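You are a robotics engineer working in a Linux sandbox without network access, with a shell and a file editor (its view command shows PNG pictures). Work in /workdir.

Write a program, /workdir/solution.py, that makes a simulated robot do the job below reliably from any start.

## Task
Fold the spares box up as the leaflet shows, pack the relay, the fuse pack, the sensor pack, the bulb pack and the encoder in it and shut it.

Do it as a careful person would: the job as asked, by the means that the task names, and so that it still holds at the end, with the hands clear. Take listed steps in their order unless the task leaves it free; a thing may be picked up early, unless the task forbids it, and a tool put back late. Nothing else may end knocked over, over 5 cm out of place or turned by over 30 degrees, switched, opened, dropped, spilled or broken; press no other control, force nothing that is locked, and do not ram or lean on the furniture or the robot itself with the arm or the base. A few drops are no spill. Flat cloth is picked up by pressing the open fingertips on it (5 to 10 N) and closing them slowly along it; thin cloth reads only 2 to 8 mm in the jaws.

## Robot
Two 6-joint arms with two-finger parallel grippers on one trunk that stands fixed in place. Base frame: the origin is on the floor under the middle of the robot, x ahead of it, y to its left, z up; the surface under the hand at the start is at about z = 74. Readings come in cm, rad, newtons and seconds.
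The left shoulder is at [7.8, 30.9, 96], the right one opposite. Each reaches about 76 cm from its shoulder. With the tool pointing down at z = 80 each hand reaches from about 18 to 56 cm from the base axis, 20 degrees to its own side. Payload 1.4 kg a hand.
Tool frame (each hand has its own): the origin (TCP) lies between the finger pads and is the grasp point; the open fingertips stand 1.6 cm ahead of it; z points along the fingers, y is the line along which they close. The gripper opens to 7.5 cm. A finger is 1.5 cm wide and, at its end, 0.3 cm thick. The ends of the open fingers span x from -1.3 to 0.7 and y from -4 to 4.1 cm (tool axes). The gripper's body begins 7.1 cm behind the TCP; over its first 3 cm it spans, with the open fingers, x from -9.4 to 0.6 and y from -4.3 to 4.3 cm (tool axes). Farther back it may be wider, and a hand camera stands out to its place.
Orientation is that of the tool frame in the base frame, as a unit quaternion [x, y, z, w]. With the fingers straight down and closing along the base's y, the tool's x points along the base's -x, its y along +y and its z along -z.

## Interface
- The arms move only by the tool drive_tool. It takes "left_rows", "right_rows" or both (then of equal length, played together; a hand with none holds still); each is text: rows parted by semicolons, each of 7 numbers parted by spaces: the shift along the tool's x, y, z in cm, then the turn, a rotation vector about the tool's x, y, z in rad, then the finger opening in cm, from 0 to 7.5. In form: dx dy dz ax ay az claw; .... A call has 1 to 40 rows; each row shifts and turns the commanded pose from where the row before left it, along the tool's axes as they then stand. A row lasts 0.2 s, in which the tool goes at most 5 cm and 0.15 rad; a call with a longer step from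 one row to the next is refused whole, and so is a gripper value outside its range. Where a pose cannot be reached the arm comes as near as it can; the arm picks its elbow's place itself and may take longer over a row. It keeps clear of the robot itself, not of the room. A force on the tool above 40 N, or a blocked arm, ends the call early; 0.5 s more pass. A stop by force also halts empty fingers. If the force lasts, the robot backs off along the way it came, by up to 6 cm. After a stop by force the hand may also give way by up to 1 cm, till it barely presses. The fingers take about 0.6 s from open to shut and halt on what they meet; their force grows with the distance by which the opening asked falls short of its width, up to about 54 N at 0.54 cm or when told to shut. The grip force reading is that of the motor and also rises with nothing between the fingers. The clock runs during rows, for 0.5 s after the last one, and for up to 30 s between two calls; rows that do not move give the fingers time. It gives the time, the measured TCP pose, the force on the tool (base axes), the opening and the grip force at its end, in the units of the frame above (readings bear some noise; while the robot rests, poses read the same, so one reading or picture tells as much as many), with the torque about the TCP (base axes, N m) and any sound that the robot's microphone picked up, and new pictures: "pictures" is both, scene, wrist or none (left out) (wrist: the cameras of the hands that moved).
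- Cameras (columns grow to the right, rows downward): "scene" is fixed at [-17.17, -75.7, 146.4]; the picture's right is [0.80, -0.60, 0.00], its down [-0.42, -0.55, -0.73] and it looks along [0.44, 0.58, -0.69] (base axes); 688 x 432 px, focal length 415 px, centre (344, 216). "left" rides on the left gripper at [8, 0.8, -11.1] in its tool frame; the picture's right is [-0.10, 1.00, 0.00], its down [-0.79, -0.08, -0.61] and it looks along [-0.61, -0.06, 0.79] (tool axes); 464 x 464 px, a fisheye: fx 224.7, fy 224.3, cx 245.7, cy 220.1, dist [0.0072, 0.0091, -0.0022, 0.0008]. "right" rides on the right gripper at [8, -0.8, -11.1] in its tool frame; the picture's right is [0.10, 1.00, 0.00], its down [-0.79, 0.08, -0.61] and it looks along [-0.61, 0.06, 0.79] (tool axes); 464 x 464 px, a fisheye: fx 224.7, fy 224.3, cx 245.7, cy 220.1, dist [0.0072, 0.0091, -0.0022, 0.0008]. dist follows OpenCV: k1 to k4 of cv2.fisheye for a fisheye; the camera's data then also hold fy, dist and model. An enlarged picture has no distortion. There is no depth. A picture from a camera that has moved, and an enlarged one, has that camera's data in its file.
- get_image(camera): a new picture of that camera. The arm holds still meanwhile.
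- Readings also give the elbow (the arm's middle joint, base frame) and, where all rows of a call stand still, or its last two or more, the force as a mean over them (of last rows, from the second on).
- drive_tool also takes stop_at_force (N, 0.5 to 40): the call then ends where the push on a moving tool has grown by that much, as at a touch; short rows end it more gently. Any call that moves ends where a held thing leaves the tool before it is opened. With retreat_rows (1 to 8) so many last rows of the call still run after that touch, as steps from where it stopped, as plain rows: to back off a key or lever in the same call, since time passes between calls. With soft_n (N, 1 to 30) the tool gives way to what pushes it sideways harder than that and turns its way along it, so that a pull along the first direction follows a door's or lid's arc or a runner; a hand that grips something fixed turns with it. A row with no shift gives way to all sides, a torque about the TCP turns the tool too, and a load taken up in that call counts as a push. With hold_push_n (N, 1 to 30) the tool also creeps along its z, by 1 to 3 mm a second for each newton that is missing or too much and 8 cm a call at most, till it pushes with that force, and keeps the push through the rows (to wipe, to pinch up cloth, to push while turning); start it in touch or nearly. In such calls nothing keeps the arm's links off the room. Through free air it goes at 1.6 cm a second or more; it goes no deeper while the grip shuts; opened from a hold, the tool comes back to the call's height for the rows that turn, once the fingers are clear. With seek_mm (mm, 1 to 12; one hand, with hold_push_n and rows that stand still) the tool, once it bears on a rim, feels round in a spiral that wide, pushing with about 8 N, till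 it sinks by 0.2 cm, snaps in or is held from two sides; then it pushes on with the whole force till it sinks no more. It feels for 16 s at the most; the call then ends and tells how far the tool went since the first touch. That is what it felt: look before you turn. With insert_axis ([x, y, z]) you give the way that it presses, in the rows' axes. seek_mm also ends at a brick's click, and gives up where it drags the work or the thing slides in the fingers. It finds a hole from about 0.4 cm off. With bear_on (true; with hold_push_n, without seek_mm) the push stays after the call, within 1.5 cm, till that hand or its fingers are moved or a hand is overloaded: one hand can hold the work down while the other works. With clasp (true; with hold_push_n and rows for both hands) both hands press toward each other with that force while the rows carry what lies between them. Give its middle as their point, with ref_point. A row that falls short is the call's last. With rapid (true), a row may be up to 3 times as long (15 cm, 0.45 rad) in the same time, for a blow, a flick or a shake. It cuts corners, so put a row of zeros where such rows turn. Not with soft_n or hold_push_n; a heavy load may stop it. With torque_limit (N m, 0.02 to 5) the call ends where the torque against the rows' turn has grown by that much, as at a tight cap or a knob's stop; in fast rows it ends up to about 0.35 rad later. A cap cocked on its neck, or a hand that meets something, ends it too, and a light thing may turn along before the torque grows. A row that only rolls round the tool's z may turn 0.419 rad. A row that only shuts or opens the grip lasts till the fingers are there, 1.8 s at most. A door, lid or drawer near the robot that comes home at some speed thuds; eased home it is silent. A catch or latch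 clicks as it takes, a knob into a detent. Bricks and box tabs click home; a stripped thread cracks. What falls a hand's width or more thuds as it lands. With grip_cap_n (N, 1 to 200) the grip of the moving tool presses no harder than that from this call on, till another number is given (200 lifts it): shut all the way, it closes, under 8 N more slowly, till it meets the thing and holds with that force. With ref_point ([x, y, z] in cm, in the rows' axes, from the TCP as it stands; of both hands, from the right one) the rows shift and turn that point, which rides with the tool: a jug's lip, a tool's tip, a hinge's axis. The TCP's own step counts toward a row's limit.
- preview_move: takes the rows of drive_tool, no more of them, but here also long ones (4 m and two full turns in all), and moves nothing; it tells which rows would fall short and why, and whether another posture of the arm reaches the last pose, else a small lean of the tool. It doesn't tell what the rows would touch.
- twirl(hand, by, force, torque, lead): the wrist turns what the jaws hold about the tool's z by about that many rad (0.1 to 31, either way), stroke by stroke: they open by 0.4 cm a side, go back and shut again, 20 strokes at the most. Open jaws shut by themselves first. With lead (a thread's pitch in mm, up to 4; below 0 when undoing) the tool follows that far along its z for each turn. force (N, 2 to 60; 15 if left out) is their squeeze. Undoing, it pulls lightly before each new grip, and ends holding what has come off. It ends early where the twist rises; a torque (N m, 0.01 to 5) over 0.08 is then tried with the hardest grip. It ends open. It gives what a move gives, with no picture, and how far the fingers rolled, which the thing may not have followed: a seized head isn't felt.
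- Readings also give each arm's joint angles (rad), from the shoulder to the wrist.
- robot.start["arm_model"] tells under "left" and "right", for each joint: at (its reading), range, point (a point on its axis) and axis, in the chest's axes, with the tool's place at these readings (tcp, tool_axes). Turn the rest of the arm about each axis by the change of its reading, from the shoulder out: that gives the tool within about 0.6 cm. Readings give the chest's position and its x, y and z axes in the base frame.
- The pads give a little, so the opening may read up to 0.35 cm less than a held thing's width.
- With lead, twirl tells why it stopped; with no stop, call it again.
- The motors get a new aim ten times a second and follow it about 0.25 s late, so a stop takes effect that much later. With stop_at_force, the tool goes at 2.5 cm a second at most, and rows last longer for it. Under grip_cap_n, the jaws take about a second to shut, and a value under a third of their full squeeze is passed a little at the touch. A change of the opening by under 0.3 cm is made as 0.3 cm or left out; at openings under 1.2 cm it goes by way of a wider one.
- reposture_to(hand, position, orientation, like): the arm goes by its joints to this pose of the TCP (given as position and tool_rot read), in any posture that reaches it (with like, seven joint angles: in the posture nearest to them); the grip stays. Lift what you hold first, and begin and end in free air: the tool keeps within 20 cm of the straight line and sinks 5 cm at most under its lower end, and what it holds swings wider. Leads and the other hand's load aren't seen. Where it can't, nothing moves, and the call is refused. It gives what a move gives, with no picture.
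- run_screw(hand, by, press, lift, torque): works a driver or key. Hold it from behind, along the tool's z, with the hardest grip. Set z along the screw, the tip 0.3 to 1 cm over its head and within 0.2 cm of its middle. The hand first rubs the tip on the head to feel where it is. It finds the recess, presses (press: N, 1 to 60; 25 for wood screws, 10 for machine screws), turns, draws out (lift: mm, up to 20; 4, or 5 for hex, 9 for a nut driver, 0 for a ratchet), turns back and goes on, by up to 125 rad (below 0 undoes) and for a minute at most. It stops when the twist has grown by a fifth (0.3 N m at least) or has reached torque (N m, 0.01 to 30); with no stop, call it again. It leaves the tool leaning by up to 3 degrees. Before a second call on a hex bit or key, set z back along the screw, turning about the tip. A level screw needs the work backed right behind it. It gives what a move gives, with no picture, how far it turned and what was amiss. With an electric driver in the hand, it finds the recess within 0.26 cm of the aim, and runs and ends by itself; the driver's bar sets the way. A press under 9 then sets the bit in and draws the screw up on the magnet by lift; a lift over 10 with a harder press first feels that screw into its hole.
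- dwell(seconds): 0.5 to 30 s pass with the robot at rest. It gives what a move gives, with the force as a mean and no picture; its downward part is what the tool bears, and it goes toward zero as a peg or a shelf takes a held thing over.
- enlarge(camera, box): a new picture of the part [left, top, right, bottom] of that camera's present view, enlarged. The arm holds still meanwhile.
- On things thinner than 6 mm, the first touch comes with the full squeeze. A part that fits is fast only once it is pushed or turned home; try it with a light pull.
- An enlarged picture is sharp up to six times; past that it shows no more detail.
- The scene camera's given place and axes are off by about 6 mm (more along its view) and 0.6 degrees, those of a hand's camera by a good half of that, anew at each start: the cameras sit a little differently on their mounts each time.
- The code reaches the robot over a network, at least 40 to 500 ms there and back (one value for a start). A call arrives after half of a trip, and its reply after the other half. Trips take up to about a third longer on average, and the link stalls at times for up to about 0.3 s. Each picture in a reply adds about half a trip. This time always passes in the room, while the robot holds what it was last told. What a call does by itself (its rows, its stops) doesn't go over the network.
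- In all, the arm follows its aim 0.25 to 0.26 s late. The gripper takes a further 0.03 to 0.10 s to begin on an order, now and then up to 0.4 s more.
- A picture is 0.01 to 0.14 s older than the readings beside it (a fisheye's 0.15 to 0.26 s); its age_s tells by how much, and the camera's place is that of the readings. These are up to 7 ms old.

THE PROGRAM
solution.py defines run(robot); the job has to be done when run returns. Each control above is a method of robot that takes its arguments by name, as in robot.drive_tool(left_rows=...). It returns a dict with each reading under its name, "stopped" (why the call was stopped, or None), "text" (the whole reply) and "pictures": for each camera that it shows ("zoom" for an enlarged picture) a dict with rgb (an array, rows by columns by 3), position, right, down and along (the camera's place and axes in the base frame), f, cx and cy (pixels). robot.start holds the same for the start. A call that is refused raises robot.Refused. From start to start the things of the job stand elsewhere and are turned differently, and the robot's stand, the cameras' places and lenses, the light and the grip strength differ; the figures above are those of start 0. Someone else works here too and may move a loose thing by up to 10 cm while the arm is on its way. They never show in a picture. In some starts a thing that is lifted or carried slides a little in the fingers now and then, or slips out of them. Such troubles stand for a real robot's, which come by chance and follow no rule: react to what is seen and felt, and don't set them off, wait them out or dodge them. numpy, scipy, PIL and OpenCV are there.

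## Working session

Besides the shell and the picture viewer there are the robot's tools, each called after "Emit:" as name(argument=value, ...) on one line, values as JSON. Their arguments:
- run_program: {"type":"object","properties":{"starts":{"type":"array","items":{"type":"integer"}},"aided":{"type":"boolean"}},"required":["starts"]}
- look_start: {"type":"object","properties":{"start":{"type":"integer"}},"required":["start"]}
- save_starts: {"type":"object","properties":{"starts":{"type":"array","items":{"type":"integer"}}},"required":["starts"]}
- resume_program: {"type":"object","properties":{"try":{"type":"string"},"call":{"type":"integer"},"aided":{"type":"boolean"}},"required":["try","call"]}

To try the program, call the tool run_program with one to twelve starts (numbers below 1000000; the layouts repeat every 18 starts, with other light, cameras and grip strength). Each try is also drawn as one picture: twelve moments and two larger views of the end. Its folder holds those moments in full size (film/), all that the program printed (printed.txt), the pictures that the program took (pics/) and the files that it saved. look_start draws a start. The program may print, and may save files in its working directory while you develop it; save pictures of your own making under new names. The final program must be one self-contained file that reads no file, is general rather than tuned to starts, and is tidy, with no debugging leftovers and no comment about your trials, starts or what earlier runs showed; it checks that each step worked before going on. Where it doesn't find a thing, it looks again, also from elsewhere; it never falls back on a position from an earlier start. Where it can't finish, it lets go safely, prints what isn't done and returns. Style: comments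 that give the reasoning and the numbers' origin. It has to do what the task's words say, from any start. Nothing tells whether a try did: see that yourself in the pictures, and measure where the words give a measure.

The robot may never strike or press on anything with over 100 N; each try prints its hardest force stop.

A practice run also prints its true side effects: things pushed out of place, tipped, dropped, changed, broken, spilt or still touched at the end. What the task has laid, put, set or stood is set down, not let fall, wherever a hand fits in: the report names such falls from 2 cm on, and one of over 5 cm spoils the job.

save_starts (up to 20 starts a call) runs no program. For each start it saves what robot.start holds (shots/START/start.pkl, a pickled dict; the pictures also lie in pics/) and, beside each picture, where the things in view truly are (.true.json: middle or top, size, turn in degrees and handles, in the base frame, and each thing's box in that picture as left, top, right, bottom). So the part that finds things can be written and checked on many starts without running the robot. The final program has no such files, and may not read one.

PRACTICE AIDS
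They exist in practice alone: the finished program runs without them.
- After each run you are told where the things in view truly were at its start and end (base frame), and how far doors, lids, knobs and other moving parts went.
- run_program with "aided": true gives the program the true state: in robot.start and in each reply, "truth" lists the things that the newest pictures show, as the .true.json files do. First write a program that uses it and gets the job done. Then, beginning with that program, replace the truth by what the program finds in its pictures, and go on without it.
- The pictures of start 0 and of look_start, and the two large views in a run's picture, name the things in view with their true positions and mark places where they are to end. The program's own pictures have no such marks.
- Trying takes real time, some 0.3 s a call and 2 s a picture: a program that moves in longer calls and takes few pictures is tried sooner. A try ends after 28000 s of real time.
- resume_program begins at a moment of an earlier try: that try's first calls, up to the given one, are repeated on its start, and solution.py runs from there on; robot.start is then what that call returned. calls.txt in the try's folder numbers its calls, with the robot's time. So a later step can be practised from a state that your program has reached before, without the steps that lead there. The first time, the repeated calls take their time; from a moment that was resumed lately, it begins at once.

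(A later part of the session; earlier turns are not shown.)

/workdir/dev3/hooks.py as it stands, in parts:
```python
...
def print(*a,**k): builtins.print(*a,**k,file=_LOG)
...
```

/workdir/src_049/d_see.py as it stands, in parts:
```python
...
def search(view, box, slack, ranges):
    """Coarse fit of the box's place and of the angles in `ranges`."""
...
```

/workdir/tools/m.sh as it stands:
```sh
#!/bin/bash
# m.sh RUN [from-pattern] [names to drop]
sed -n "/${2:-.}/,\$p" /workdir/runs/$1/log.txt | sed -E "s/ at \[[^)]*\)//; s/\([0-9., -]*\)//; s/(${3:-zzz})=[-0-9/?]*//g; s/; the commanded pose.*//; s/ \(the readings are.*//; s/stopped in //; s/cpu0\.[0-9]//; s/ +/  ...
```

```bash
cd /workdir; cat > tools/rolls.py <<'E'
import re,glob,sys
for run in sys.argv[1:]:
  for f in sorted(glob.glob('/workdir/runs/%s_start*/log.txt'%run)):
    L=open(f).read().split('\n');look=way='';n=0;stop=''
    for i,l in enumerate(L):
        if l.startswith("('Roll'"): way=l;stop=''
        if 'look[' in l: look=l
        if 'STOP' in l and '40 N' in l: stop='STOP40 '+' '.join(re.findall(r'\[[-0-9., ]+\]',l)[1:])
        if 'under:' in l:
            n+=1
            if n>1: break
            up=next(x for x in L[i:] if ' up:' in x or 'FAILED' in x)
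            t=dict(re.findall(r'(\w+)=-?\d+/(-?\d+\??)',look))
            side=re.search(r"'Hold', '(\w)",way).group(1).upper()
            o='L' if side=='R' else 'R'
            print(f.split('/')[-2],re.sub(r"['() ]",'',way.split(') (')[0])[5:],side,'side',t.get(side+'side'),'ear',t.get(side+'fe'),'| other',t.get(o+'side'),t.get(o+'fe'),'| top',t.get('top'),t.get('inner'),'under',re.search(r'in (\[.*?\])',l).group(1),'up',re.sub(' +',' ',' '.join(re.findall(r'\[.*?\]',up)[::2])),stop)
E
python tools/rolls.py 046 047 048 049; sed -n '/^def _outlines\|^OUTLINE\|^PANELS/,/^class Box/p' src/c_box.py | head -60
```

```text
048_start1 2,-50,left,1,-30 L side 90 ear 89 | other 80? 82 | top 27 3 under [8.47 0.32 1.71] up [-2.37 0.47 7.77] [ 1 2 -3] 
048_start3 -2,-50,left,1,-30 L side 91 ear 82 | other 82? 88 | top 20 1 under [10.98  0.13  0.5 ] up [-1.8 -0.19 8.16] [ 6 2 -3] STOP40 [-5.9, 0.4, 6.4] [1.9, 0.4, 17.6] [0.5, 0.2, -0.1] [1.3, -0.1, 0.9]
048_start4 0,-50,left,1,-30 L side 90 ear 83 | other 83? 84 | top 30 0 under [8.2  1.59 1.25] up [-1.63 0.61 7.14] [-1 3 -1] 
048_start6 -2,-50,left,1,-30 L side 90 ear 87 | other 84? 85 | top 27 2 under [8.3  0.59 1.54] up [-1.57 0.02 8.33] [ 0 2 -3] 
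049_start0 2,-50,left,1,-30 L side 90 ear 84 | other 85? 81 | top 22 2 under [11.52  0.41  0.79] up [-1.88 0.13 8.05] [0 5 0] STOP40 [-1.4, 2.8, 4.8] [2.8, 0.4, 16.8] [-0.3, -0.2, 0.2] [-0.2, 0.2, -0.1]
049_start1 2,-50,left,1,-30 L side 90 ear 78 | other 80? 79 | top 22 -1 under [11.55  0.4   0.7 ] up [0.44 0.34 6.3 ] [-2 9 1] STOP40 [-2.4, 3.8, 7.1] [-2.6, -0.1, 16.6] [0.4, -0.9, -2.8] [3.5, 0.7, 1.4]
049_start10 2,-50,left,1,-30 L side 90 ear 83 | other 79? 86 | top 27 1 under [ 8.47  0.97 -0.03] up [-2.39 -0.01 8.2 ] [ 7 -2 -2] 
049_start11 2,-50,left,1,-30 L side 90 ear 79 | other 84? 81 | top 22 2 under [11.41  0.48  0.78] up [0.36 0.02 6.12] [-3 10 3] STOP40 [-2.7, 1.5, 5.1] [0.4, 1.2, 15.7] [1.0, 0.0, 0.1] [-0.6, -0.6, 0.0]
049_start12 2,-50,left,1,0 R side 90 ear 82 | other 86? 81 | top 24 1 under [10.83  0.48  0.57] up [0.43 0.08 6.25] [-2 8 1] STOP40 [1.2, 0.9, 3.5] [-1.0, 0.4, 19.6] [0.0, 0.2, 1.3] [-0.6, 0.6, 0.8]
049_start2 2,-50,left,1,0 R side 91 ear 88 | other 82? 82 | top 27 -1 under [8.63 0.05 1.33] up [-1.64 0.37 7.87] [-3 3 -2] 
049_start4 2,-50,left,1,-30 L side 90 ear 80 | other 84? 84 | top 24 2 under [9.04 1.33 0.69] up [-1.21 0.54 6.78] [ 1 6 -1] STOP40 [-1.3, 2.6, 6.3] [2.7, 0.2, 18.4] [2.3, -1.0, -0.8] [-0.3, 0.9, 0.6]
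049_start5 -2,-50,left,1,-30 L side 90 ear 81 | other 80? 88 | top 21 2 under [10.01  0.67  0.08] up [-1.67 0.42 7.79] [ 4 0 -2] 
049_start6 -2,-50,left,1,-30 L side 90 ear 81 | other 80? 82 | top 23 2 under [8.73 1.28 0.42] up [-0.05 0.3 6.89] [ 2 5 -4] 
049_start7 2,-50,left,1,0 R side 90 ear 82 | other 81? 84 | top 20 7 under [9.   0.46 0.43] up [-1.84 0.39 8.13] [-2 3 0] 
049_start8 -2,-50,left,1,-30 L side 91 ear 80 | other 82? 88 | top 22 2 under [10.04  0.37 -0.03] up [-1.8 -0.05 8.07] [10 -2 -2] 
049_start9 -2,-50,left,1,-30 L side 90 ear 85 | other 83? 83 | top 26 5 under [7.96 1.03 1.25] up [-2.12 0.64 7.76] [ 2 1 -2] 
PANELS = {
    "base": (None, (0, 0), X, _mirrored([(9.65, -8.16), (9.65, 8.16)])),
    "front": ("base", (0, -8.16), -X, _mirrored([(9.8, -12.95), (9.8, -8.16)])),
    "top": ("front", (0, -12.95), -X, _mirrored([(9.4, -13.63), (9.4, -12.95)])),
    "inner": ("top", (0, -13.63), -X, _mirrored([(9.1, -18.3), (9.4, -13.63)])),
    "back": ("base", (0, 8.16), X, _mirrored([(9.65, 8.16), (9.65, 13.0)])),
    "lid": ("back", (0, 13.0), X, _mirrored([(9.25, 13.0), (9.25, 28.32)])),
    "flap": ("lid", (0, 28.32), X, _mirrored([(8.7, 28.32), (7.55, 32.3)])),
}
for _n, _s in (("right", 1), ("left", -1)):
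    for _name, _parent, _point, _axis, _outline in (
            ("side", "base", (9.65, 0), -_s * Y, [(9.65, -7.82), (14.48, -7.82), (14.48, 7.82), (9.65, 7.82)]),
            ("front ear", _n + " side", (0, -7.82), -X,
             [(10, -13.75), (13.3, -13.75), (14.27, -11.75), (14.27, -7.82), (10, -7.82)]),
            ("back ear", _n + " side", (0, 7.82), X, [(10, 7.82), (14.27, 7.82), (14.27, 11.4), (13.3, 13.35), (10, 13.35)]),
            ("wing", "lid", (9.17, 0), -_s * Y,
             [(9.17, 13.65), (10, 13.85), (11.2, 14.8), (12.4, 16.4), (13.2, 18), (13.2, 26.15), (9.17, 27.7)]),
            ("tab", "inner", (0, -18.3), -X, [(3.8, -18.6), (6.85, -18.6), (7.05, -18.3), (3.6, -18.3)])):
        PANELS[_n + " " + _name] = (_parent, (_s * _point[0], _point[1]), _axis, [(_s * x, y) for x, y in _outline][::_s])
NAMES = list(PANELS)
PARENT = [NAMES.index(p[0] or "base") for p in PANELS.values()]
PIVOT = np.array([(*p[1], 0) for p in PANELS.values()], float)
AXIS = np.array([p[2] for p in PANELS.values()])
OUTLINE = [np.array(p[3], np.float32) for p in PANELS.values()]
CARRIES = np.eye(len(NAMES), dtype=bool)            # [a, b]: panel b swings with the crease of panel a
for _k in range(len(NAMES) - 1, 0, -1):
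    CARRIES[PARENT[_k]] |= CARRIES[_k]


def _inside(k, points):
    """How deep flat points lie inside the (convex) outline of panel k."""
    a = OUTLINE[k]
    along = unit(np.roll(a, -1, 0) - a)
    inward = np.c_[-along[:, 1], along[:, 0]]
    return (points[..., :2] @ inward.T - (a * inward).sum(1)).min(-1)


def _samples():
    """Points 0.6 cm apart round each panel (panel, place, outward normal, is it a cut edge), and some on its face."""
    rim, face = [], []
    for k, corners in enumerate(OUTLINE):
        for a, b in zip(corners, np.roll(corners, -1, 0)):
            count, normal = max(1, int(norm(b - a) / .6)), unit([b[1] - a[1], a[0] - b[0]])
            for p in a + (np.arange(count)[:, None] + .5) / count * (b - a):
                joined = any(_inside(j, p + .05 * normal) > 0 for j in range(len(NAMES)) if k == PARENT[j] or j == PARENT[k])
                rim.append((k, *p, 0, *normal, 0, not joined))
        grid = np.stack(np.meshgrid(np.arange(-14.4, 15, 1.6), np.arange(-18, 33, 1.6)), -1).reshape(-1, 2)
        face += [(k, *p, 0) for p in np.vstack([grid[_inside(k, grid) > 0], corners])]
    rim, face = np.array(rim), np.array(face)
    return rim[:, 0].astype(int), rim[:, 1:4], rim[:, 4:7], rim[:, 7] > 0, face[:, 0].astype(int), face[:, 1:]


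RIM_PANEL, RIM, RIM_NORMAL, RIM_CUT, FACE_PANEL, FACE = _samples()


class Box:
```

```bash
cd /workdir; sed -n 1,60p src/c_box.py; sed -n '/^class Hands/,$p' src/f_hands.py | sed -n 1,135p
```

```text
# ---------------------------------------------------------------------------------------------------- the box
# The blank, measured on pictures of it, in the box's own frame: x toward its right side, y toward the lid, z up from
# the middle of the card. Each panel: parent, a point on its crease, the crease's axis, and its outline when flat.
CARD = 0.3


def _mirrored(half):
    return half + [(-x, y) for x, y in half[::-1]]


PANELS = {
    "base": (None, (0, 0), X, _mirrored([(9.65, -8.16), (9.65, 8.16)])),
    "front": ("base", (0, -8.16), -X, _mirrored([(9.8, -12.95), (9.8, -8.16)])),
    "top": ("front", (0, -12.95), -X, _mirrored([(9.4, -13.63), (9.4, -12.95)])),
    "inner": ("top", (0, -13.63), -X, _mirrored([(9.1, -18.3), (9.4, -13.63)])),
    "back": ("base", (0, 8.16), X, _mirrored([(9.65, 8.16), (9.65, 13.0)])),
    "lid": ("back", (0, 13.0), X, _mirrored([(9.25, 13.0), (9.25, 28.32)])),
    "flap": ("lid", (0, 28.32), X, _mirrored([(8.7, 28.32), (7.55, 32.3)])),
}
for _n, _s in (("right", 1), ("left", -1)):
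    for _name, _parent, _point, _axis, _outline in (
            ("side", "base", (9.65, 0), -_s * Y, [(9.65, -7.82), (14.48, -7.82), (14.48, 7.82), (9.65, 7.82)]),
            ("front ear", _n + " side", (0, -7.82), -X,
             [(10, -13.75), (13.3, -13.75), (14.27, -11.75), (14.27, -7.82), (10, -7.82)]),
            ("back ear", _n + " side", (0, 7.82), X, [(10, 7.82), (14.27, 7.82), (14.27, 11.4), (13.3, 13.35), (10, 13.35)]),
            ("wing", "lid", (9.17, 0), -_s * Y,
             [(9.17, 13.65), (10, 13.85), (11.2, 14.8), (12.4, 16.4), (13.2, 18), (13.2, 26.15), (9.17, 27.7)]),
            ("tab", "inner", (0, -18.3), -X, [(3.8, -18.6), (6.85, -18.6), (7.05, -18.3), (3.6, -18.3)])):
        PANELS[_n + " " + _name] = (_parent, (_s * _point[0], _point[1]), _axis, [(_s * x, y) for x, y in _outline][::_s])
NAMES = list(PANELS)
PARENT = [NAMES.index(p[0] or "base") for p in PANELS.values()]
PIVOT = np.array([(*p[1], 0) for p in PANELS.values()], float)
AXIS = np.array([p[2] for p in PANELS.values()])
OUTLINE = [np.array(p[3], np.float32) for p in PANELS.values()]
CARRIES = np.eye(len(NAMES), dtype=bool)            # [a, b]: panel b swings with the crease of panel a
for _k in range(len(NAMES) - 1, 0, -1):
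    CARRIES[PARENT[_k]] |= CARRIES[_k]


def _inside(k, points):
    """How deep flat points lie inside the (convex) outline of panel k."""
    a = OUTLINE[k]
    along = unit(np.roll(a, -1, 0) - a)
    inward = np.c_[-along[:, 1], along[:, 0]]
    return (points[..., :2] @ inward.T - (a * inward).sum(1)).min(-1)


def _samples():
    """Points 0.6 cm apart round each panel (panel, place, outward normal, is it a cut edge), and some on its face."""
    rim, face = [], []
    for k, corners in enumerate(OUTLINE):
        for a, b in zip(corners, np.roll(corners, -1, 0)):
            count, normal = max(1, int(norm(b - a) / .6)), unit([b[1] - a[1], a[0] - b[0]])
            for p in a + (np.arange(count)[:, None] + .5) / count * (b - a):
                joined = any(_inside(j, p + .05 * normal) > 0 for j in range(len(NAMES)) if k == PARENT[j] or j == PARENT[k])
                rim.append((k, *p, 0, *normal, 0, not joined))
        grid = np.stack(np.meshgrid(np.arange(-14.4, 15, 1.6), np.arange(-18, 33, 1.6)), -1).reshape(-1, 2)
        face += [(k, *p, 0) for p in np.vstack([grid[_inside(k, grid) > 0], corners])]
    rim, face = np.array(rim), np.array(face)
class Hands:
    """Drives the arms, by aims for their joints, and keeps them off the room, the box, the items and each other."""

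    def __init__(self, robot):
        self.robot, self.now = robot, dict(robot.start)
        self.arm = {h: Arm(robot.start, h) for h in HANDS}
        self.aim = {h: self.joints(h) for h in HANDS}
        self.claw = {h: OPEN for h in HANDS}
        self.bias = {h: np.zeros(6) for h in HANDS}      # how far the joints rest short of their aims
        self.adrift = set(HANDS)                         # hands whose aim is known only roughly, as after a stop
        self.room = self.box = self.carrier = None       # `carrier` is the hand that has an item, if one has
        self.loose, self.clicks = [], 0                  # the items that lie about, and the clicks heard

    def call(self, name, **arguments):
        try:
            self.now.update(getattr(self.robot, name)(**arguments))
        except self.robot.Refused as refusal:
            raise Failed("the robot refused a move (%s)" % refusal) from None
        self.clicks += self.now["text"].count("click")

    def joints(self, h):
        return self.arm[h].joints(self.now[h + "_joint angles"])

    def pose(self, h):
        return self.arm[h].true_pose(self.joints(h))

    def opening(self, h):
        return self.now[h + "_opening"]

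    def litter(self, but=None):
        return np.vstack([NOTHING] + [item.cloud() for item in self.loose if item is not but])

    def play(self, h, postures, claws=None, lead=0, step=4.0, still=0, repairs=2, pictures="none", **options):
        """Goes through the postures, with the aim `lead` beyond each, by at most `step` cm a row, and stays for `still`
        rows more. Returns why the robot stopped short, if it did."""
        arm, aims = self.arm[h], np.reshape(postures + lead, (-1, 6))
        claws = np.broadcast_to(np.clip(self.claw[h] if claws is None else claws, 0, OPEN), len(aims))
        path = [np.r_[self.aim[h], self.claw[h]]]
        for goal in np.c_[np.clip(aims, arm.low + .02, arm.high - .02), claws]:
            T = arm.read_pose(np.linspace(path[-1], goal, 11)[:, :6])
            D = inv(T[:-1]) @ T[1:]
            count = 10 * max(norm(D[:, :3, 3]).max() / step, norm(rotvec(D[:, :3, :3])).max() / min(.14, step * .06))
            path += list(np.linspace(path[-1], goal, int(count) + 2)[1:])
        path = np.array(path + path[-1:] * still)
        for first in range(0, len(path) - 1, 40):
            part = path[first:first + 41]
            T = arm.read_pose(part[:, :6])
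            D = inv(T[:-1]) @ T[1:]
            rows = ";".join(" ".join("%.6f" % v for v in row) for row in np.c_[D[:, :3, 3], rotvec(D[:, :3, :3]), part[1:, 6]])
            self.call("drive_tool", **{h + "_rows": rows}, **options, pictures=pictures if first + 41 >= len(path) else "none")
            self.aim[h], self.claw[h], why = part[-1, :6], part[-1, 6], self.now["stopped"]
            if why:
                row = re.search(r"row (\d+)", why)
                rest = path[first + min(int(row[1]) if row else 40, len(part) - 1):]
                self.stopped(h, rest[0, 6], repairs)
                # The robot also stops whenever card that pressed on the pads comes free, as it does in folding.
                if "held thing" in why and self.carrier != h and repairs:
                    return self.play(h, rest[:, :6], rest[:, 6], step=step, repairs=repairs - 1, pictures=pictures, **options)
                return why
            if "out of reach" in self.now["text"]:
                self.aim[h] = self.joints(h) + np.broadcast_to(lead, aims.shape)[-1]
                self.adrift.add(h)
                return "out of reach"
        return None

    def stopped(self, h, claw, repairs):
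        """After a stop the robot aims both hands where they stand, so one that holds the box down needs its push anew."""
        other, aim = OTHER[h], self.aim[OTHER[h]]
        self.aim, self.claw[h], self.adrift = {k: self.joints(k) for k in HANDS}, claw, set(HANDS)
        if repairs and norm(aim - self.aim[other]) > .1:
            self.play(other, aim, step=1.2, repairs=0)

    def follow(self, h, poses, claws=None, push=None, **options):
        """Goes through true tool poses. `push` is (force, point of the tool) for the hand to bear on something."""
        q = self.arm[h].solve(np.asarray(poses))
        return self.play(h, q, claws, self.bias[h] + (self.arm[h].give(q, *push) if push else 0), **options)

    def settle(self, h, T, claw=None, within=.25, **options):
        """Goes straight to T in free air, and aims off by what sag and friction leave, till the fingertips are there."""
        here = self.pose(h)
        stopped = self.follow(h, blend(here, T, np.linspace(0, 1, int(norm(T[:3, 3] - here[:3, 3]) / 2.5) + 2)[1:]), claw, **options)
        for _ in range(2):
            if stopped or norm(apply(self.pose(h), TIP) - apply(T, TIP)) < within:
                break
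            self.bias[h] = np.clip(self.bias[h] + self.arm[h].solve(T) - self.joints(h), -.06, .06)
            stopped = self.follow(h, T)
        if stopped:
            raise Failed("the %s hand did not get to the work (%s)" % (h, stopped))

    def resync(self, h):
        """Rows are steps from the robot's own aim, so in free air that aim is set anew wherever it may differ from ours."""
        if h in self.adrift:
            aim = self.joints(h)
            try:
                self.call("reposture_to", hand=h, position=self.now[h + "_position"], orientation=self.now[h + "_tool_rot"],
                          like=self.now[h + "_joint angles"])
            except Failed:                 # refused right beside the robot's own body; the rough aim will do to get away
                return
            self.aim[h] = aim
            self.adrift.discard(h)

    def wait(self, seconds):
        self.call("dwell", seconds=seconds)

    def clearance(self, h, q, opening, cloud, other=None, tips=True):
        """The least gap (cm) between the arm at each posture and the table, the room, `cloud` and the other arm at the
        posture `other`. Without `tips`, the fingers' ends may touch the table."""
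        c, r = self.arm[h].balls(q, opening)
        counts = np.where(tips | (np.arange(len(r)) >= TIPS), 0, np.inf)
        gap = np.minimum(self.room.gap(c), c[..., 2] - TABLE + counts)
        if len(cloud):
            gap = np.minimum(gap, cKDTree(cloud).query(c, distance_upper_bound=15)[0])
        if other is not None:
            c2, r2 = self.arm[OTHER[h]].balls(other, self.claw[OTHER[h]])
            gap = np.minimum(gap, (cdist(c.reshape(-1, 3), c2) - r2).min(-1).reshape(gap.shape) - 1)
        return (gap - r).min(-1)

    def route(self, h, goal, claw):
        """A way through the joints' space, straight if that is free, else by way of two postures; and whether it will do."""
        arm, start, cloud = self.arm[h], self.joints(h), np.vstack([self.box.cloud(), self.litter()])
        gap = lambda q: self.clearance(h, q, max(claw, self.opening(h)), cloud, self.joints(OTHER[h]))
        ends, tips = gap(np.array([start, goal])), apply(arm.read_pose(np.array([start, goal])), TIP)
        length = lambda a, b: norm((a - b) * [2, 2, 1.5, 1, 1, .5])

        def short(a, b):
            # Near its ends a way can't be freer than they are; from there it should gain room quickly, up to 3 cm,
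            # or 5 cm for an item, which stands out of the fingers.
            q = np.linspace(a, b, 24)
            wanted = (ends + .2 * norm(apply(arm.read_pose(q), TIP)[..., None, :] - tips)).min(-1)
            return np.maximum(np.minimum(wanted, 5 if self.carrier == h else 3) - gap(q) - .3, 0).max(0)

        if ends[1] < -.5 or not short(start, goal):
            return [goal], ends[1] >= -.5
        # The postures to choose from: those straight over the two ends, and some drawn by lot round them and between.
        over = arm.solve(np.array([raised(arm.true_pose(q), up) for q in (start, goal) for up in (0, 4, 9, 15)]))
```

```bash
cd /workdir; tools/m.sh 049_start6 'look.328' 'Lbe|Rbe|Lwing|Rwing' | cut -c1-170 | grep -v "^ *step\|self\." ; sed -n '/    def travel/,$p' src/f_hands.py
```

```text
 look[328 738s] l ok d [ 0.2 0.07 -0.04] -0.0 top=15/23 inner=11/2 Rside=78/80? Rfe=82/82 Lside=87/90 Lfe=81/81 
 under: in [8.73 1.28 0.42] out [8.73 1.28 0.42] tilt -50.0 op 0.00 g46 F [2 1 3]
 up: in [-0.05 0.3 6.89] out [4.52 0.6 2.35] tilt -43.3 op 6.44 g2 F [ 2 5 -4]
 goal 48 at 27 lag 0.0 off [ 0.17 -2.54 -2.26] fw 0.0 op 5.9 g2
 goal 48 at 27 lag 0.0 off [ 0.21 -2.33 -2.06] fw 0.1 op 5.9 g3
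 goal 48 at 27 lag 0.1 off [ 0.18 -2.1 -1.74] fw 0.3 op 5.9 g4
 goal 48 at 27 lag 0.2 off [ 0.2 -2.09 -1.67] fw 0.5 op 5.9 g4
 goal 48 at 27 lag 0.1 off [ 0.25 -1.95 -1.61] fw 0.6 op 5.9 g4
 goal 48 at 27 lag 0.2 off [ 0.24 -1.92 -1.51] fw 0.8 op 5.9 g4
 goal 48 at 27 lag 0.2 off [ 0.27 -1.91 -1.51] fw 1.0 op 5.9 g4
 goal 48 at 27 lag 0.1 off [ 0.34 -1.75 -1.44] fw 1.2 op 5.9 g4
 goal 48 at 27 lag 0.1 off [ 0.41 -1.76 -1.49] fw 1.3 op 5.9 g4
 goal 48 at 27 lag 0.1 off [ 0.35 -1.74 -1.44] fw 1.4 op 5.9 g4
 goal 48 at 27 lag 0.1 off [ 0.42 -1.75 -1.48] fw 1.5 op 5.9 g3
 goal 48 at 27 lag 0.1 off [ 0.42 -1.75 -1.48] fw 1.6 op 5.9 g3
 goal 48 at 36 lag 0.1 off [ 0.44 -1.71 -1.48] fw 1.7 op 5.9 g4
 goal 57 at 39 lag 0.1 off [ 0.54 -2.1 -1.28] fw 1.8 op 5.4 g4
 goal 60 at 45 lag -0.1 off [ 0.58 -2.21 -1.4 ] fw 1.7 op 5.2 g4
 goal 66 at 66 lag -0.5 off [ 0.58 -2.35 -1.62] fw 1.0 op 5.2 g4
 goal 87 at 87 lag -1.8 off [ 0.68 -3.08 -2.01] fw -1.2 op 4.4 g5
 goal 108 at 108 lag -1.9 off [ 0.71 -2.74 -1.1 ] fw -3.4 op 4.2 g6
 goal 129 at 129 lag -1.7 off [ 0.78 -2.39 -0.21] fw -5.0 op 3.6 g7
 goal 150 at 150 lag -1.6 off [ 0.76 -2.04 0.36] fw -5.0 op 2.6 g7
 goal 162 at 162 lag -1.8 off [ 0.85 -2.03 0.31] fw -5.0 op 2.1 g8
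 squeeze -8 1.6 0 200: in [2.94 0.78 1.19] out [3.14 0.79 1.19] tilt 0.3 op 0.20 g60 F [6 4 4]
 FAILED the front wall is not between the fingers
 look[365 786s] l ok d [-0.03 1.7 0.01] 1.3 front=12/11 top=23/39 inner=21/3 Rside=79/80 Rfe=81/82 Lside=86/82 Lfe=81/82 cpu2.7
('Roll', 0, -50, 'left', 1, -30) ('Hold', 'left side', 'right', 3, -1, 24, 18.0, 2.2) cost 4.8
 look[368 797s] r ok d [ 0.16 0.12 -0.04] 0.1 front=11/11 top=23/39 inner=21/3 Rside=80/80 Rfe=81/82 Lside=86/82? Lfe=81/82 
('Roll', 0, -50, 'left', 1, -30) ('Hold', 'left side', 'right', 3, -1, 24, 18.0, 2.2) cost 4.6
 look[378 812s] r ok d [-0.14 -0.09 0.19] 0.1 front=11/11 top=23/39 inner=21/3 Rside=83/80? Rfe=81/82 Lside=89/82 Lfe=81/82 
 look[383 819s] l ok d [ 0.29 -0.09 -0.17] 0.8 front=11/11 top=22/39 inner=21/3 Rside=82/80? Rfe=81/82 Lside=90/90 Lfe=81/82 
 under: in [6.89 0.93 3.02] out [7.14 0.93 2.71] tilt -51.6 op 0.40 g0 F [0 1 3]
 up: in [-0.67 0.84 5.19] out [3.89 1.31 1.3 ] tilt -38.0 op 6.01 g2 F [-1 8 -4]
 goal 65 at 65 lag -2.1 off [ 1.14 -2.16 -3.37] fw -2.6 op 5.2 g2
 goal 86 at 86 lag -2.8 off [ 1.15 -2.34 -2.99] fw -5.0 op 4.4 g4
 goal 107 at 107 lag -2.1 off [ 1.21 -1.69 -1.73] fw -5.0 op 4.2 g5
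 goal 128 at 116 lag 0.9 off [1.11 0.81 0.57] fw -3.9 op 3.5 g3
 goal 138 at 116 lag 1.6 off [0.97 1.38 0.85] fw -2.0 op 3.2 g3
 goal 138 at 116 lag 1.5 off [0.86 1.26 0.78] fw -0.2 op 3.2 g2
 goal 138 at 119 lag 1.3 off [0.43 1.05 0.78] fw 1.3 op 3.2 g1
 goal 141 at 122 lag 1.0 off [0.12 0.61 0.79] fw 2.5 op 3.2 g1
 goal 144 at 128 lag 0.7 off [-0.08 0.29 0.79] fw 3.4 op 2.9 g1
 goal 150 at 141 lag 0.3 off [-0.11 -0.11 0.77] fw 3.7 op 2.6 g1
 goal 162 at 162 lag -0.5 off [-0.07 -0.73 0.68] fw 3.1 op 2.0 g1
 squeeze -8 1.6 0 200: in [-0.84 -0.07 3.53] out [-0.58 -0.07 3.5 ] tilt -7.4 op 0.26 g60 F [-1 4 13]
 FAILED the front wall is not between the fingers
 look[407 854s] r BAD d [0. 0. 0.] -0.0 front=11/48 top=22/2 inner=21/2 back=0/3? Rside=82/78 Rfe=81/83 Lside=90/82 Lfe=81/82 cpu4.2
 look[410 867s] l BAD d [0. 0. 0.] -0.0 front=11/48? top=22/2? inner=21/2? Rside=82/78 Rfe=81/83 Lside=90/82 Lfe=81/82? cpu5.1
 look[412 874s] l BAD d [0. 0. 0.] -0.0 front=11/48? top=22/2? inner=21/2? Rside=82/78 Rfe=81/83? Lside=90/82? Lfe=81/82? cpu5.0
 look[414 882s] l BAD d [0. 0. 0.] -0.0 front=11/48? top=22/2? inner=21/2? Rside=82/78 Rfe=81/83 Lside=90/82? Lfe=81/82? cpu5.0
cent call last):
 squeeze(*stage)
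 raise Failed("the front wall is not between the fingers")
<run_path>.Failed: the front wall is not between the fingers

During handling of the above exception, another exception occurred:

 proceed(job,k);print('ALL DONE');builtins.print('ALL DONE',job.hands.clicks)
 review
 raise Failed("the box can't be made out")
<run_path>.Failed: the box can't be made out

END 892s
    def travel(self, h, goal, claw=None, alone=False, **options):
        """Takes the hand through free air to these joint angles. Unless `alone`, the other hand may be sent away."""
        claw = self.claw[h] if claw is None else claw
        if claw < self.claw[h] - 3:        # fingers that are to be shut need less room on the way, too
            self.play(h, self.aim[h], claw)
        for _ in range(2):
            self.resync(h)
            way, free = self.route(h, goal, claw)
            if not free and not alone:
                self.park(OTHER[h], alone=True)
                way, free = self.route(h, goal, claw)
            if not free:
                raise Failed("there is no free way for the %s hand" % h)
            if self.play(h, np.array(way), claw, self.bias[h], step=4.8, **options) not in (None, "out of reach"):
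                raise Failed("the %s hand was stopped on its way" % h)
            if norm(self.joints(h) - goal) < .15:
                return
            self.adrift.add(h)
        raise Failed("the %s hand did not get to its place" % h)

    def park(self, h, alone=False):
        if norm(self.joints(h) - PARKED[h]) > .2:
            self.travel(h, PARKED[h], alone=alone)

    def withdraw(self):
        """From wherever a step broke off, each hand stops pushing, sets down what it carries, lets go and draws back."""
        for h in HANDS:
            if self.carrier == h and self.opening(h) > 1:
                T = self.pose(h)
                self.follow(h, raised(T, TABLE + .6 - apply(T, TIP)[2]), step=1, stop_at_force=10)
            if self.carrier == h or self.clearance(h, self.joints(h), self.opening(h), np.vstack([self.box.cloud(), self.litter()])) < 1.5:
                self.play(h, self.joints(h), lead=self.bias[h], step=2)
                self.play(h, self.aim[h], self.opening(h) + 2.5, still=2)
                back = self.pose(h) @ pose(p=-3 * Z)
                q = self.arm[h].solve(np.array([raised(back, up) for up in (0, 4, 8)]))
                self.play(h, np.vstack([self.joints(h), q[self.arm[h].room(q) > -5]]), lead=self.bias[h], step=2)
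        self.carrier = None

    def retire(self):
        """Leaves both hands empty and, as far as they can get there, parked."""
        for move in (self.withdraw, lambda: self.park("left"), lambda: self.park("right")) if self.room else ():
            try:
                move()
            except Failed as failure:
                print("The hands may not be clear: %s." % failure)

    def picture(self, camera):
        """A hand's picture is up to 0.26 s older than the readings, so it is taken after a row of rest."""
        if camera in HANDS:
            self.play(camera, self.aim[camera], pictures="wrist")
        if camera not in HANDS or self.now["stopped"]:
            self.call("get_image", camera=camera)
        picture = self.now["pictures"][camera]
        balls = [self.arm[h].balls(self.joints(h), self.opening(h)) for h in HANDS]
        return View(picture, self.arm[camera].camera(self.joints(camera)) if camera in HANDS else camera_pose(picture),
                    np.vstack([c for c, _ in balls]), np.concatenate([r + (.5 if h == camera else 2) for h, (_, r) in zip(HANDS, balls)]))

    def viewpoints(self, h, points, near, far, count=4000):
        """Postures at which the hand's camera is `near` to `far` cm from these points, and how well it sees each:
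        1 above the fingertips, 0.4 lower down, where the fingers hide half of the picture, 0 outside it."""
        arm, random = self.arm[h], np.random.default_rng(0)
        along = unit(np.c_[random.uniform(-1.3, 1.3, (count, 2)), -np.ones(count)])
        R = frame(along, random.normal(size=(count, 3)))
        eye = points.mean(0) - along * random.uniform(near, far, (count, 1))
        q = arm.solve(pose(R @ turn(X, -random.uniform(8, 30, count)), eye) @ inv(arm.mount))
        q = q[arm.room(q) > 10]
        q = q[self.clearance(h, q, OPEN, self.box.cloud(), PARKED[OTHER[h]]) > 5] if len(q) else q
        d = unit(apply(inv(arm.camera(q))[:, None], points))
        return q, ((abs(d[..., :2]).max(-1) < sin(50)) & (d[..., 2] > .4) & (d[..., 1] < .35)) * np.where(d[..., 1] < -.17, 1, .4)

    def vantage(self, points, eye, used=()):
        """Takes a camera to where it sees the points from near `eye`, but not from where it has been `used` already.
        Returns its hand."""
        choices = []
        for h in HANDS:
            q, shown = self.viewpoints(h, points, 20, 38)
            eyes = self.arm[h].camera(q)[:, :3, 3]
            cost = norm(eyes - eye) / 5 + 10 * (1 - shown.mean(1)) + .5 * norm(q - self.joints(h)) + sum(5 * (norm(eyes - e) < 9) for e in used)
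            choices += [(cost.min(), h, q[cost.argmin()])] if len(q) else []
        if not choices:
            return None
        _, h, q = min(choices, key=lambda choice: choice[0])
        self.park(OTHER[h])
        self.travel(h, q, OPEN)
        return h
```

View /workdir/runs/049_start6/film.png

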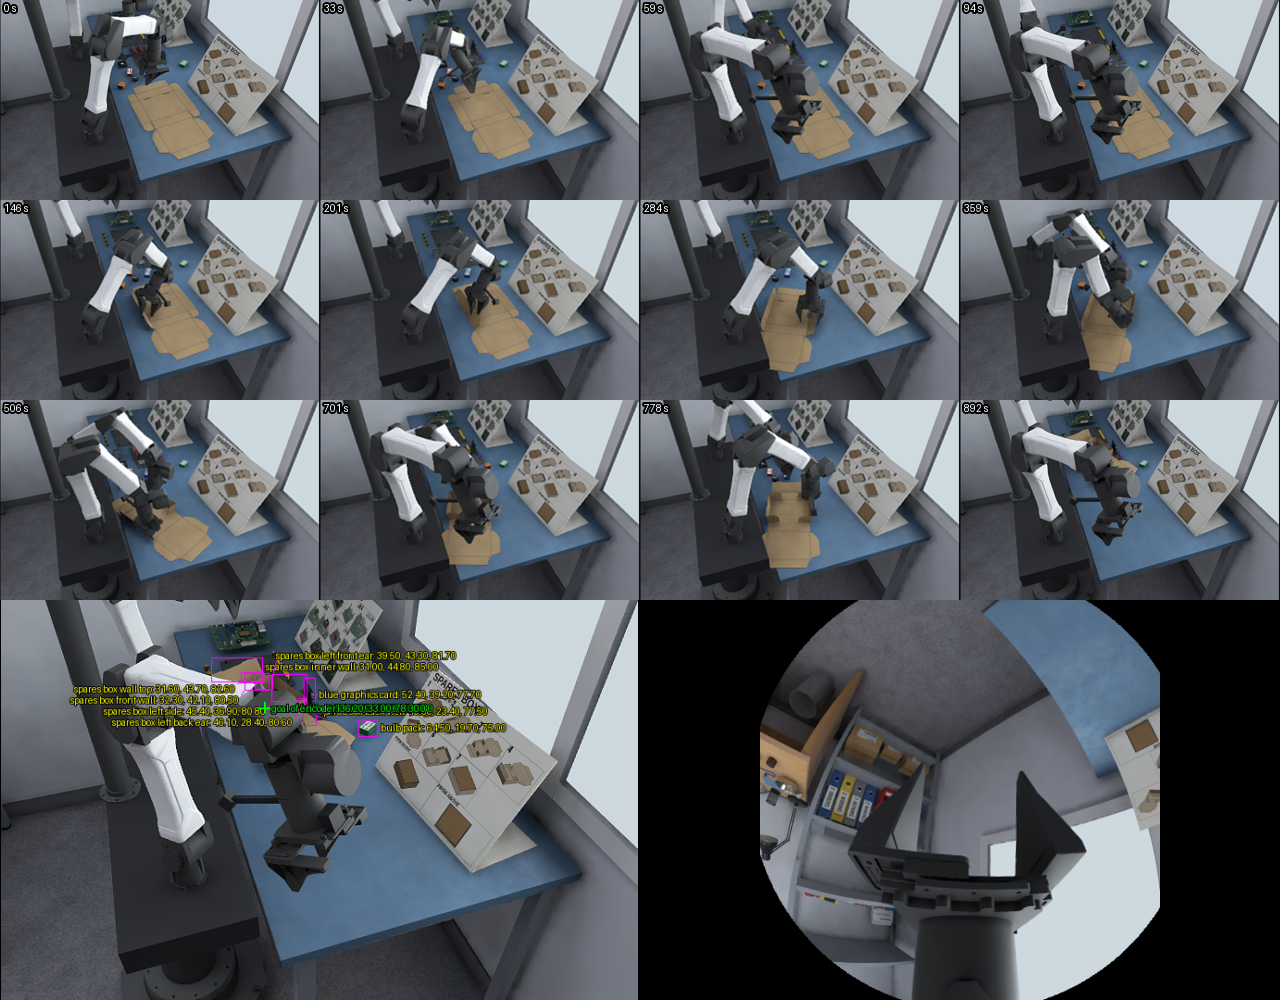

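```bash
cd /workdir; tools/m.sh 049_start5 'CK .* s6' 'Lbe|Rbe|Lwing|Rwing|Lfe|Rfe|Rside|Lside|top|inner|front|flap' | cut -c1-190 | grep -v "^ *step\|self\."; sed -n '/===== packing/,$p' runs/049_start5/log.txt | grep -E "seen off|put off" | cut -c1-150;  grep -E "^   (relay|fuse|sensor|bulb|encoder)|^carry" runs/049_start5/log.txt | head -12
```

```text
CK 681 s6 1574s
 cpu 11
===== packing the items
('Shut', 2.5, -42, 'right', -1, 15) ('Press', , 'left', 30, -16, -45) cost 4.8
carry fuse pack ('Carry', 'left', 0, 30, 3) [64.17 25.32] -> [35.01 -7.91]
 seen off by [0.28 0.5 ] 0
 width 2.96 tip [ 0.16 -0. 0.08]
 look[692 1600s] l ok d [ 0.03 0.07 -0.08] -0.5 back=18/19 lid=0/-1? 
 put off by [0.31 0.49]
carry bulb pack ('Carry', 'left', 0, 30, 1.6) [46.18 16.63] -> [39.94 -7.04]
 seen off by [-0.05 0.58] -2
 FAILED the bulb pack has been moved
 look[703 1620s] r ok d [-0.18 0.05 0.1 ] 0.0 back=18/18 lid=0/-1 
carry bulb pack ('Carry', 'left', 1, 40, 3) [46.37 16.63] -> [ 40.99 -14.83]
 seen off by [-0.39 0.33] -0
 width 4.70 tip [ 0.25 -0.4 0.58]
 look[716 1648s] l ok d [ 0.04 -0.01 -0.18] 0.0 back=17/18 lid=0/-1? 
 put off by [ 0.37 -1.26]
carry encoder ('Carry', 'left', 0, 15, 3) [55.15 16.08] -> [40.03 -6.57]
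 seen off by [-0. 0.09] 0
 width 3.65 tip [0.38 0. 0.37]
 [732] STOP row 6 (left hand): the held thing left the tool
 FAILED the left hand was stopped on its way
 look[741 1693s] r ok d [-0.15 0.03 0.16] -0.1 back=17/18 lid=0/-1 
w, alone, **{} if hands.carrier else {"grip_cap_n": 200})
 raise Failed("the %s hand was stopped on its way" % h)
<run_path>.Failed: the left hand was stopped on its way

During handling of the above exception, another exception occurred:

 proceed(job,k);print('ALL DONE');builtins.print('ALL DONE',job.hands.clicks)
 review
 raise Failed("the %s is not in sight" % item.name)
<run_path>.Failed: the encoder is not in sight

END 1804s
   seen off by [0.28 0.5 ] 0 at [63.9 24.8] 180 true (64.1, 24.3, 74.9, 0.0, 0, '')
   put off by [0.31 0.49] at [34.5 -7.7] 97 true (34.5, -8.5, 75.2, -81.0, 0, '')
   seen off by [-0.05  0.58] -2 at [46.2 17.2] -6 true (46.0, 16.3, 75.0, 172.0, 0, '')
   seen off by [-0.39  0.33] -0 at [46. 17.] -6 true (46.0, 16.3, 75.0, 172.0, 0, '')
   put off by [ 0.37 -1.26] at [ 42.2 -14.3] 94 true (41.3, -14.7, 75.3, 94.0, 0, '')
   seen off by [-0.    0.09] 0 at [55.1 16.2] 0 true (55.0, 15.5, 75.2, 41.0, 0, '')
   relay at [53.6  0.4] -78 true (53.0, -0.2, 75.1, -76.0, 0, '')
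   fuse pack at [32.8 15.3] 70 true (32.6, 15.1, 74.9, -113.0, 0, '')
   sensor pack at [20.6 13.9] 58 true (20.3, 13.5, 75.1, 58.0, 0, '')
   bulb pack at [46.2 16.6] -4 true (46.0, 16.3, 75.0, 172.0, 0, '')
   encoder at [55.1 16.1] 0 true (55.0, 15.5, 75.2, 41.0, 0, '')
carry relay ('Carry', 'left', 0, 30, 3) [53.6   0.43] -> [57.5 27.5]
carry fuse pack ('Carry', 'left', 0, 30, 3) [32.79 15.27] -> [65. 25.]
carry fuse pack ('Carry', 'left', 0, 30, 3) [64.17 25.32] -> [35.01 -7.91]
carry bulb pack ('Carry', 'left', 0, 30, 1.6) [46.18 16.63] -> [39.94 -7.04]
carry bulb pack ('Carry', 'left', 1, 40, 3) [46.37 16.63] -> [ 40.99 -14.83]
carry encoder ('Carry', 'left', 0, 15, 3) [55.15 16.08] -> [40.03 -6.57]
```

```bash
cd /workdir; cat src/i_plan.py
```

```text
# ---------------------------------------------------------------------------------------------------- planning
Plan = namedtuple("Plan", "way holder place cost")


class Planner:
    """Chooses among the ways to do a step, and among the places that the box or an item could be taken to."""
    FOOTING = 4.5                      # a step may shift the box by some cm, so its weight keeps this far from the table's edge

    def __init__(self, hands):
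        self.hands, self.spurned = hands, []             # the keys of the ways that have failed

    def blame(self, way):
        """What a way pays for failures: 2 for each of its own, and less for those of ways that differ in some choices."""
        return sum(2 * np.prod([1 if a == b else .2 if isinstance(a, str) else .6 for a, b in zip(key, way.key)])
                   for key in self.spurned if key[0] == way.key[0])

    def costs(self, ways, bases, margin=5):
        """[way, place]: low for a plain way with stiff postures, far from the joints' stops and near where the arm is;
        infinite if it comes within `margin` degrees of a stop, meets the room, can't push hard enough or would bear on air."""
        table, chunk = np.full((len(ways), len(bases)), np.inf), 1 + 20000 // max(len(bases), 1)
        for h, arm in self.hands.arm.items():
            own = [k for k, way in enumerate(ways) if way.hand == h]
            for some in (np.array(own[k:k + chunk]) for k in range(0, len(own), chunk)):
                poses, stands, force, least = (np.array([getattr(ways[k], name) for k in some]) for name in ("poses", "stands", "force", "least"))
                cost = np.array([ways[k].cost + self.blame(ways[k]) for k in some])
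                w, b = np.nonzero((lookup(self.hands.room.inland, apply(bases[:, None], stands[:, None])) > 1).all(-1))
                for key in (1, -2):                      # two key poses rule out most pairs
                    fits = arm.room(arm.solve(bases[b] @ poses[w, key])) > margin
                    w, b = w[fits], b[fits]
                    fits = (self.hands.room.gap(apply((bases[b] @ poses[w, key])[:, None], PALM[:, :3])) > PALM[:, 3]).all(1)
                    w, b = w[fits], b[fits]
                q = arm.solve(bases[b, None] @ poses[w])
                room, soft = arm.room(q).min(1), arm.softness(q[:, 1:]).max(1)
                total = cost[w] + 10 / np.maximum(room, 4) + (soft * force[w] / 10) ** 2 + .2 * norm(q[:, 0] - self.hands.joints(h))
                table[some[w], b] = np.where((room > margin) & (soft * least[w] < arm.LEAD), total, np.inf)
        return table

    def ranked(self, ways, base, margin=5):
        """The ways that are possible at this place, cheapest first."""
        costs = self.costs(ways, base[None], margin)[:, 0]
        return [ways[k] for k in np.argsort(costs) if costs[k] < np.inf]

    def postures(self, way, base):
        """The way's postures and openings, and its aims too: the robot keeps those off itself, and a push puts them
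        some cm aside."""
        arm = self.hands.arm[way.hand]
        q = arm.solve(base @ way.poses)
        return np.vstack([q, q + arm.give(q, -way.force * Z, TIP)]), np.tile(way.openings, 2)

    def gap(self, way, base, litter=NOTHING, box=None):
        """The least room that a way leaves to the room, the litter, the box (at `base` unless given) and the joints' stops."""
        arm, (q, openings) = self.hands.arm[way.hand], self.postures(way, base)
        cloud = np.vstack([(box or Box(base, self.hands.box.angles)).cloud(way.ignores), litter])
        centres, radii = arm.balls(q, openings)
        return min((to_platform(centres) - radii).min() - 1, (np.minimum(q - arm.low, arm.high - q).min() - .02) * 20,
                   self.hands.clearance(way.hand, q[:len(q) // 2], way.openings, cloud[cloud[:, 2] > TABLE + .6], tips=False).min())

    def mate(self, way, holders, costs, base, litter, spare):
        """The number of the cheapest holder that keeps 1.5 cm from the working arm, and off the panels that it moves.
        Holders that don't fit at this place at all get an infinite cost."""
        arm, fit = self.hands.arm[OTHER[way.hand]], [k for k in np.argsort(costs) if costs[k] < np.inf and holders[k].hand != way.hand]
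        centres, radii = self.hands.arm[way.hand].balls(*(part[:way.shared] for part in self.postures(way, base)))
        centres, radii = centres.reshape(-1, 3), np.tile(radii + 1.2 + spare, len(centres))
        gap = lambda c, r, centres, radii: (cdist(c.reshape(-1, 3), centres) - radii).min(1).reshape(c.shape[:-1]) - r
        still = list(itertools.compress(NAMES, ~CARRIES[NAMES.index(way.name)]))
        swept = np.vstack([Box(base, self.hands.box.angles).bent(angles).cloud(still) for angles in way.sweeps] + [np.zeros(3)])
        for first in range(0, min(len(fit), 600), 100):
            some = np.array(fit[first:first + 100])
            c, r = arm.balls(arm.solve(base @ np.array([holders[k].poses[-1] for k in some])), 0)
            free = gap(c, r, centres, radii).min(1) > 0
            for k in some[free][gap(c[free], r, swept, 0).min(1, initial=np.inf) > 0][:12]:
                if self.gap(holders[k], base, litter) < spare:
                    costs[k] = np.inf
                    continue
                balls = arm.balls(*self.postures(holders[k], base))
                if gap(*balls, centres, radii).min() > 0 and (not way.shared or gap(*balls, swept, 0).min() > 0):
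                    return k
        return None

    def choose(self, ways, holders, bases, effort=0, litter=NOTHING, allowed=lambda place: True):
        """The best way and place, with a way for the other hand to hold the box if `holders` are given. A place that
        the box is yet to be drawn to has to leave more room, since the box won't get there exactly."""
        margin, spare = (5, .3) if len(bases) == 1 else (8, .7)
        own, second = self.costs(ways, bases, margin) + effort, {}
        rank = own.copy()
        if holders:                        # a sample of the holders tells roughly how well each place can be held
            some = holders[::1 + len(holders) * len(bases) // 200000]
            rough = self.costs(some, bases, margin)
            for h in HANDS:
                rank[[w.hand == h for w in ways]] += rough[[w.hand != h for w in some]].min(0, initial=np.inf)
        budget = 2500
        while budget > 0 and np.isfinite(rank.min(initial=np.inf)):
            w, b = np.unravel_index(rank.argmin(), rank.shape)
            rank[w, b], budget = np.inf, budget - 1
            rank[w] += .05                 # so that one hopeless way, or place, doesn't use up all the tries
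            rank[:, b] += .02
            if self.gap(ways[w], bases[b], litter) < spare:
                continue
            if not allowed(b):
                rank[:, b] = np.inf
                continue
            if not holders:
                return Plan(ways[w], None, b, own[w, b])
            if b not in second:
                second[b] = self.costs(holders, bases[b:b + 1], margin)[:, 0]
            k = self.mate(ways[w], holders, second[b], bases[b], litter, spare)
            if k is not None:
                return Plan(ways[w], holders[k], b, own[w, b] + second[b][k])
            budget -= 20
            rank[w] += .15
        return None

    def grips(self, walls=SIDES, force=0.0, height=2.2, stations=(-3, 0, 3)):
        return combinations(Hold, name=[n for n in walls if self.hands.box[n] > 50], hand=HANDS, station=stations, sign=[1, -1],
                            lean=[-36, -24, -12, 0, 12, 24, 36], force=[force], height=[height])

    def sweep(self, goal):
        """The ground that the box covers on its way to `goal`."""
        box = self.hands.box
        cloud = np.vstack([Box(base, box.angles).cloud() for base in blend(box.base, goal, np.linspace(0, 1, 7))])
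        return cloud[cloud[:, 2] < TABLE + 5.5] * [1, 1, 0] + TABLE * Z

    def footing(self, bases):
        """How far the box's base and its centre of weight are from the table's edge, were it at these places."""
        box = self.hands.box
        return np.min([lookup(self.hands.room.inland, apply(bases, p)) for p in (np.zeros(3), apply(inv(box.base), box.cloud().mean(0)))], 0)

    def places(self):
        """Where the box can be drawn to by a standing wall, beginning with where it is: the places, the effort for
        each, and a function that gives the grip for one of them."""
        room, box = self.hands.room, self.hands.box
        grips = [way for way in self.ranked(self.grips(), box.base) if self.gap(way, box.base) > .3][:60]
        # Only while the box lies about crosswise before the robot can the hands get at all of its parts.
        steps = np.array(list(itertools.product(np.arange(26, 51, 1.5), np.arange(-27.5, 11, 2.5), range(-35, 36, 7))))
        steps -= [*box.base[:2, 3], wrapped(2 * heading(box.base)) / 2]
        moved = lambda d: pose(turn(Z, heading(box.base) + d[:, 2]), box.base[:3, 3] + d * [1, 1, 0])
        rim, cloud = (apply(inv(box.base), p) for p in (apply(box.panels()[RIM_PANEL[::3]], RIM[::3]), box.cloud()))
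        # The box's weight stays well on the table, and on its way it keeps 1.5 cm from all that has to stay.
        steps = steps[self.footing(moved(steps)) > 6]
        least = min(1.5, room.gap(apply(box.base, rim)).min())
        for part in (1, .75, .5, .25):
            steps = steps[room.gap(apply(moved(part * steps)[:, None], rim)).min(1) >= least - (part < 1) * .5]
        cost = np.maximum(self.costs(grips, moved(steps)), self.costs(grips, moved(steps / 2))) + self.costs(grips, box.base[None])
        effort = norm(steps * [1, 1, .3]) / 12 + .2 * cost.min(0, initial=np.inf) + .4 * np.maximum(9 - self.footing(moved(steps)), 0)
        low, way = cKDTree(cloud[cloud[:, 2] < 5.5] * [1, 1, 0]), inv(np.array([moved(part * steps) for part in np.linspace(1, .2, 5)]))
        for item in self.hands.loose:
            effort += item.bother * (low.query(apply(way, item.T[:3, 3]) * [1, 1, 0], distance_upper_bound=9)[0].min(0) < item.size[0] / 2 + 2)
        keep = np.isfinite(effort)
        bases, cost = np.concatenate([box.base[None], moved(steps[keep])]), cost[:, keep]

        def grip(place):
            ends = blend(box.base, bases[place], [.5, 1])
            return next((grips[k] for k in np.argsort(cost[:, place - 1])[:8]
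                         if cost[k, place - 1] < np.inf and min(self.gap(grips[k], base) for base in ends) > .5), None)

        return bases, np.r_[0 if self.footing(box.base) > self.FOOTING else np.inf, effort[keep]], grip

    def spots(self, item, zone=NOTHING):
        """Poses on the table at which an item lies clear of everything, and a cost for each: it is better off far from
        the box and the `zone`, and where several pictures have shown bare table."""
        room, p = self.hands.room, GRID[::5, ::5].reshape(-1, 3)
        p = p[(lookup(room.inland, p) > 4) & (lookup(room.to_things, p) > 5.5) & (lookup(room.to_tall, p) > 7)]
        apart = lambda cloud: cdist(p[:, :2], cloud[:, :2]).min(1, initial=np.inf)
        free = apart(np.vstack([self.hands.box.cloud(), zone]))
        keep = (free > item.size[0] / 2 + 3) & (apart(self.hands.litter(item)) > item.size[0] / 2 + 3.5)
        effort = np.maximum(18 - free, 0) / 4 + 2 * (lookup(room.to_doubt, p) < 4)
        return pose(turn(Z, np.arange(0, 360, 45.0)[:, None]), p[keep]).reshape(-1, 4, 4), np.tile(effort[keep], 8)

    def carries(self, item):
        return combinations(Carry, item, hand=HANDS, lengthwise=[0, 1] if item.size[1] < item.size[0] < 6 else [0],
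                            lean=[-47, -40, -30, -15, 0, 15, 30, 40, 47], spare=[3, 1.6])

    def landing(self, item, way, goals, costs, boxed):
        """The number of the cheapest goal at which this grip can set the item down. In the box the fingers need room
        only to let go; on the table, to take the item again."""
        parting, litter = Carry(item, *way.key[1:-1], spare=1 if boxed else 3), self.hands.litter(item)
        return next((k for k in np.argsort(costs)[:120]
                     if costs[k] < np.inf and self.gap(parting, goals[k], litter, self.hands.box) > (-.1 if boxed else 1)), None)

    def transfer(self, item, goals, effort=0, boxed=False):
        """The best grip that can take the item up and set it down at one of the goals: the way, its turn against the
        item, and the goal. A pack that is gripped up to 18 degrees askew turns square as the fingers close."""
        box, litter, grips = self.hands.box, self.hands.litter(item), self.carries(item)
        yaws = np.arange(0, 360, 15.0) if item.name == "encoder" else np.array([0, 180, 18, -18, 162, 198.0])
        turns = pose(turn(Z, yaws))
        up = self.costs(grips, item.T @ turns, 3) + (item.name != "encoder") * (yaws % 180 > 0)
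        grips, up = list(itertools.compress(grips, np.isfinite(up).any(1))), up[np.isfinite(up).any(1)]
        down = self.costs(grips, goals, 5 if boxed else 10) + effort
        for g in np.argsort(up.min(1, initial=np.inf) + down.min(1, initial=np.inf)):
            s = next((k for k in np.argsort(up[g]) if up[g, k] < np.inf and self.gap(grips[g], item.T @ turns[k], litter, box) > .1), None)
            t = None if s is None else self.landing(item, grips[g], goals, down[g], boxed)
            if t is not None:
                return grips[g], turns[s], goals[t]
        return None

    def by_way(self, item, slots):
        """A transfer to a spot on the table from which another grip can take the item on to one of the slots."""
        grips, (goals, effort) = self.carries(item), self.spots(item)
        grips = [way for way, costs in zip(grips, self.costs(grips, slots, 8)) if self.landing(item, way, slots, costs, True) is not None]
        costs = self.costs(grips, goals, 10) + effort / 3
        best = costs.min(0, initial=np.inf)
        good = [k for k in np.argsort(best)[:600] if self.landing(item, grips[costs[:, k].argmin()], goals[[k]], best[[k]], False) == 0] if grips else []
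        return self.transfer(item, goals[good], best[good])
```

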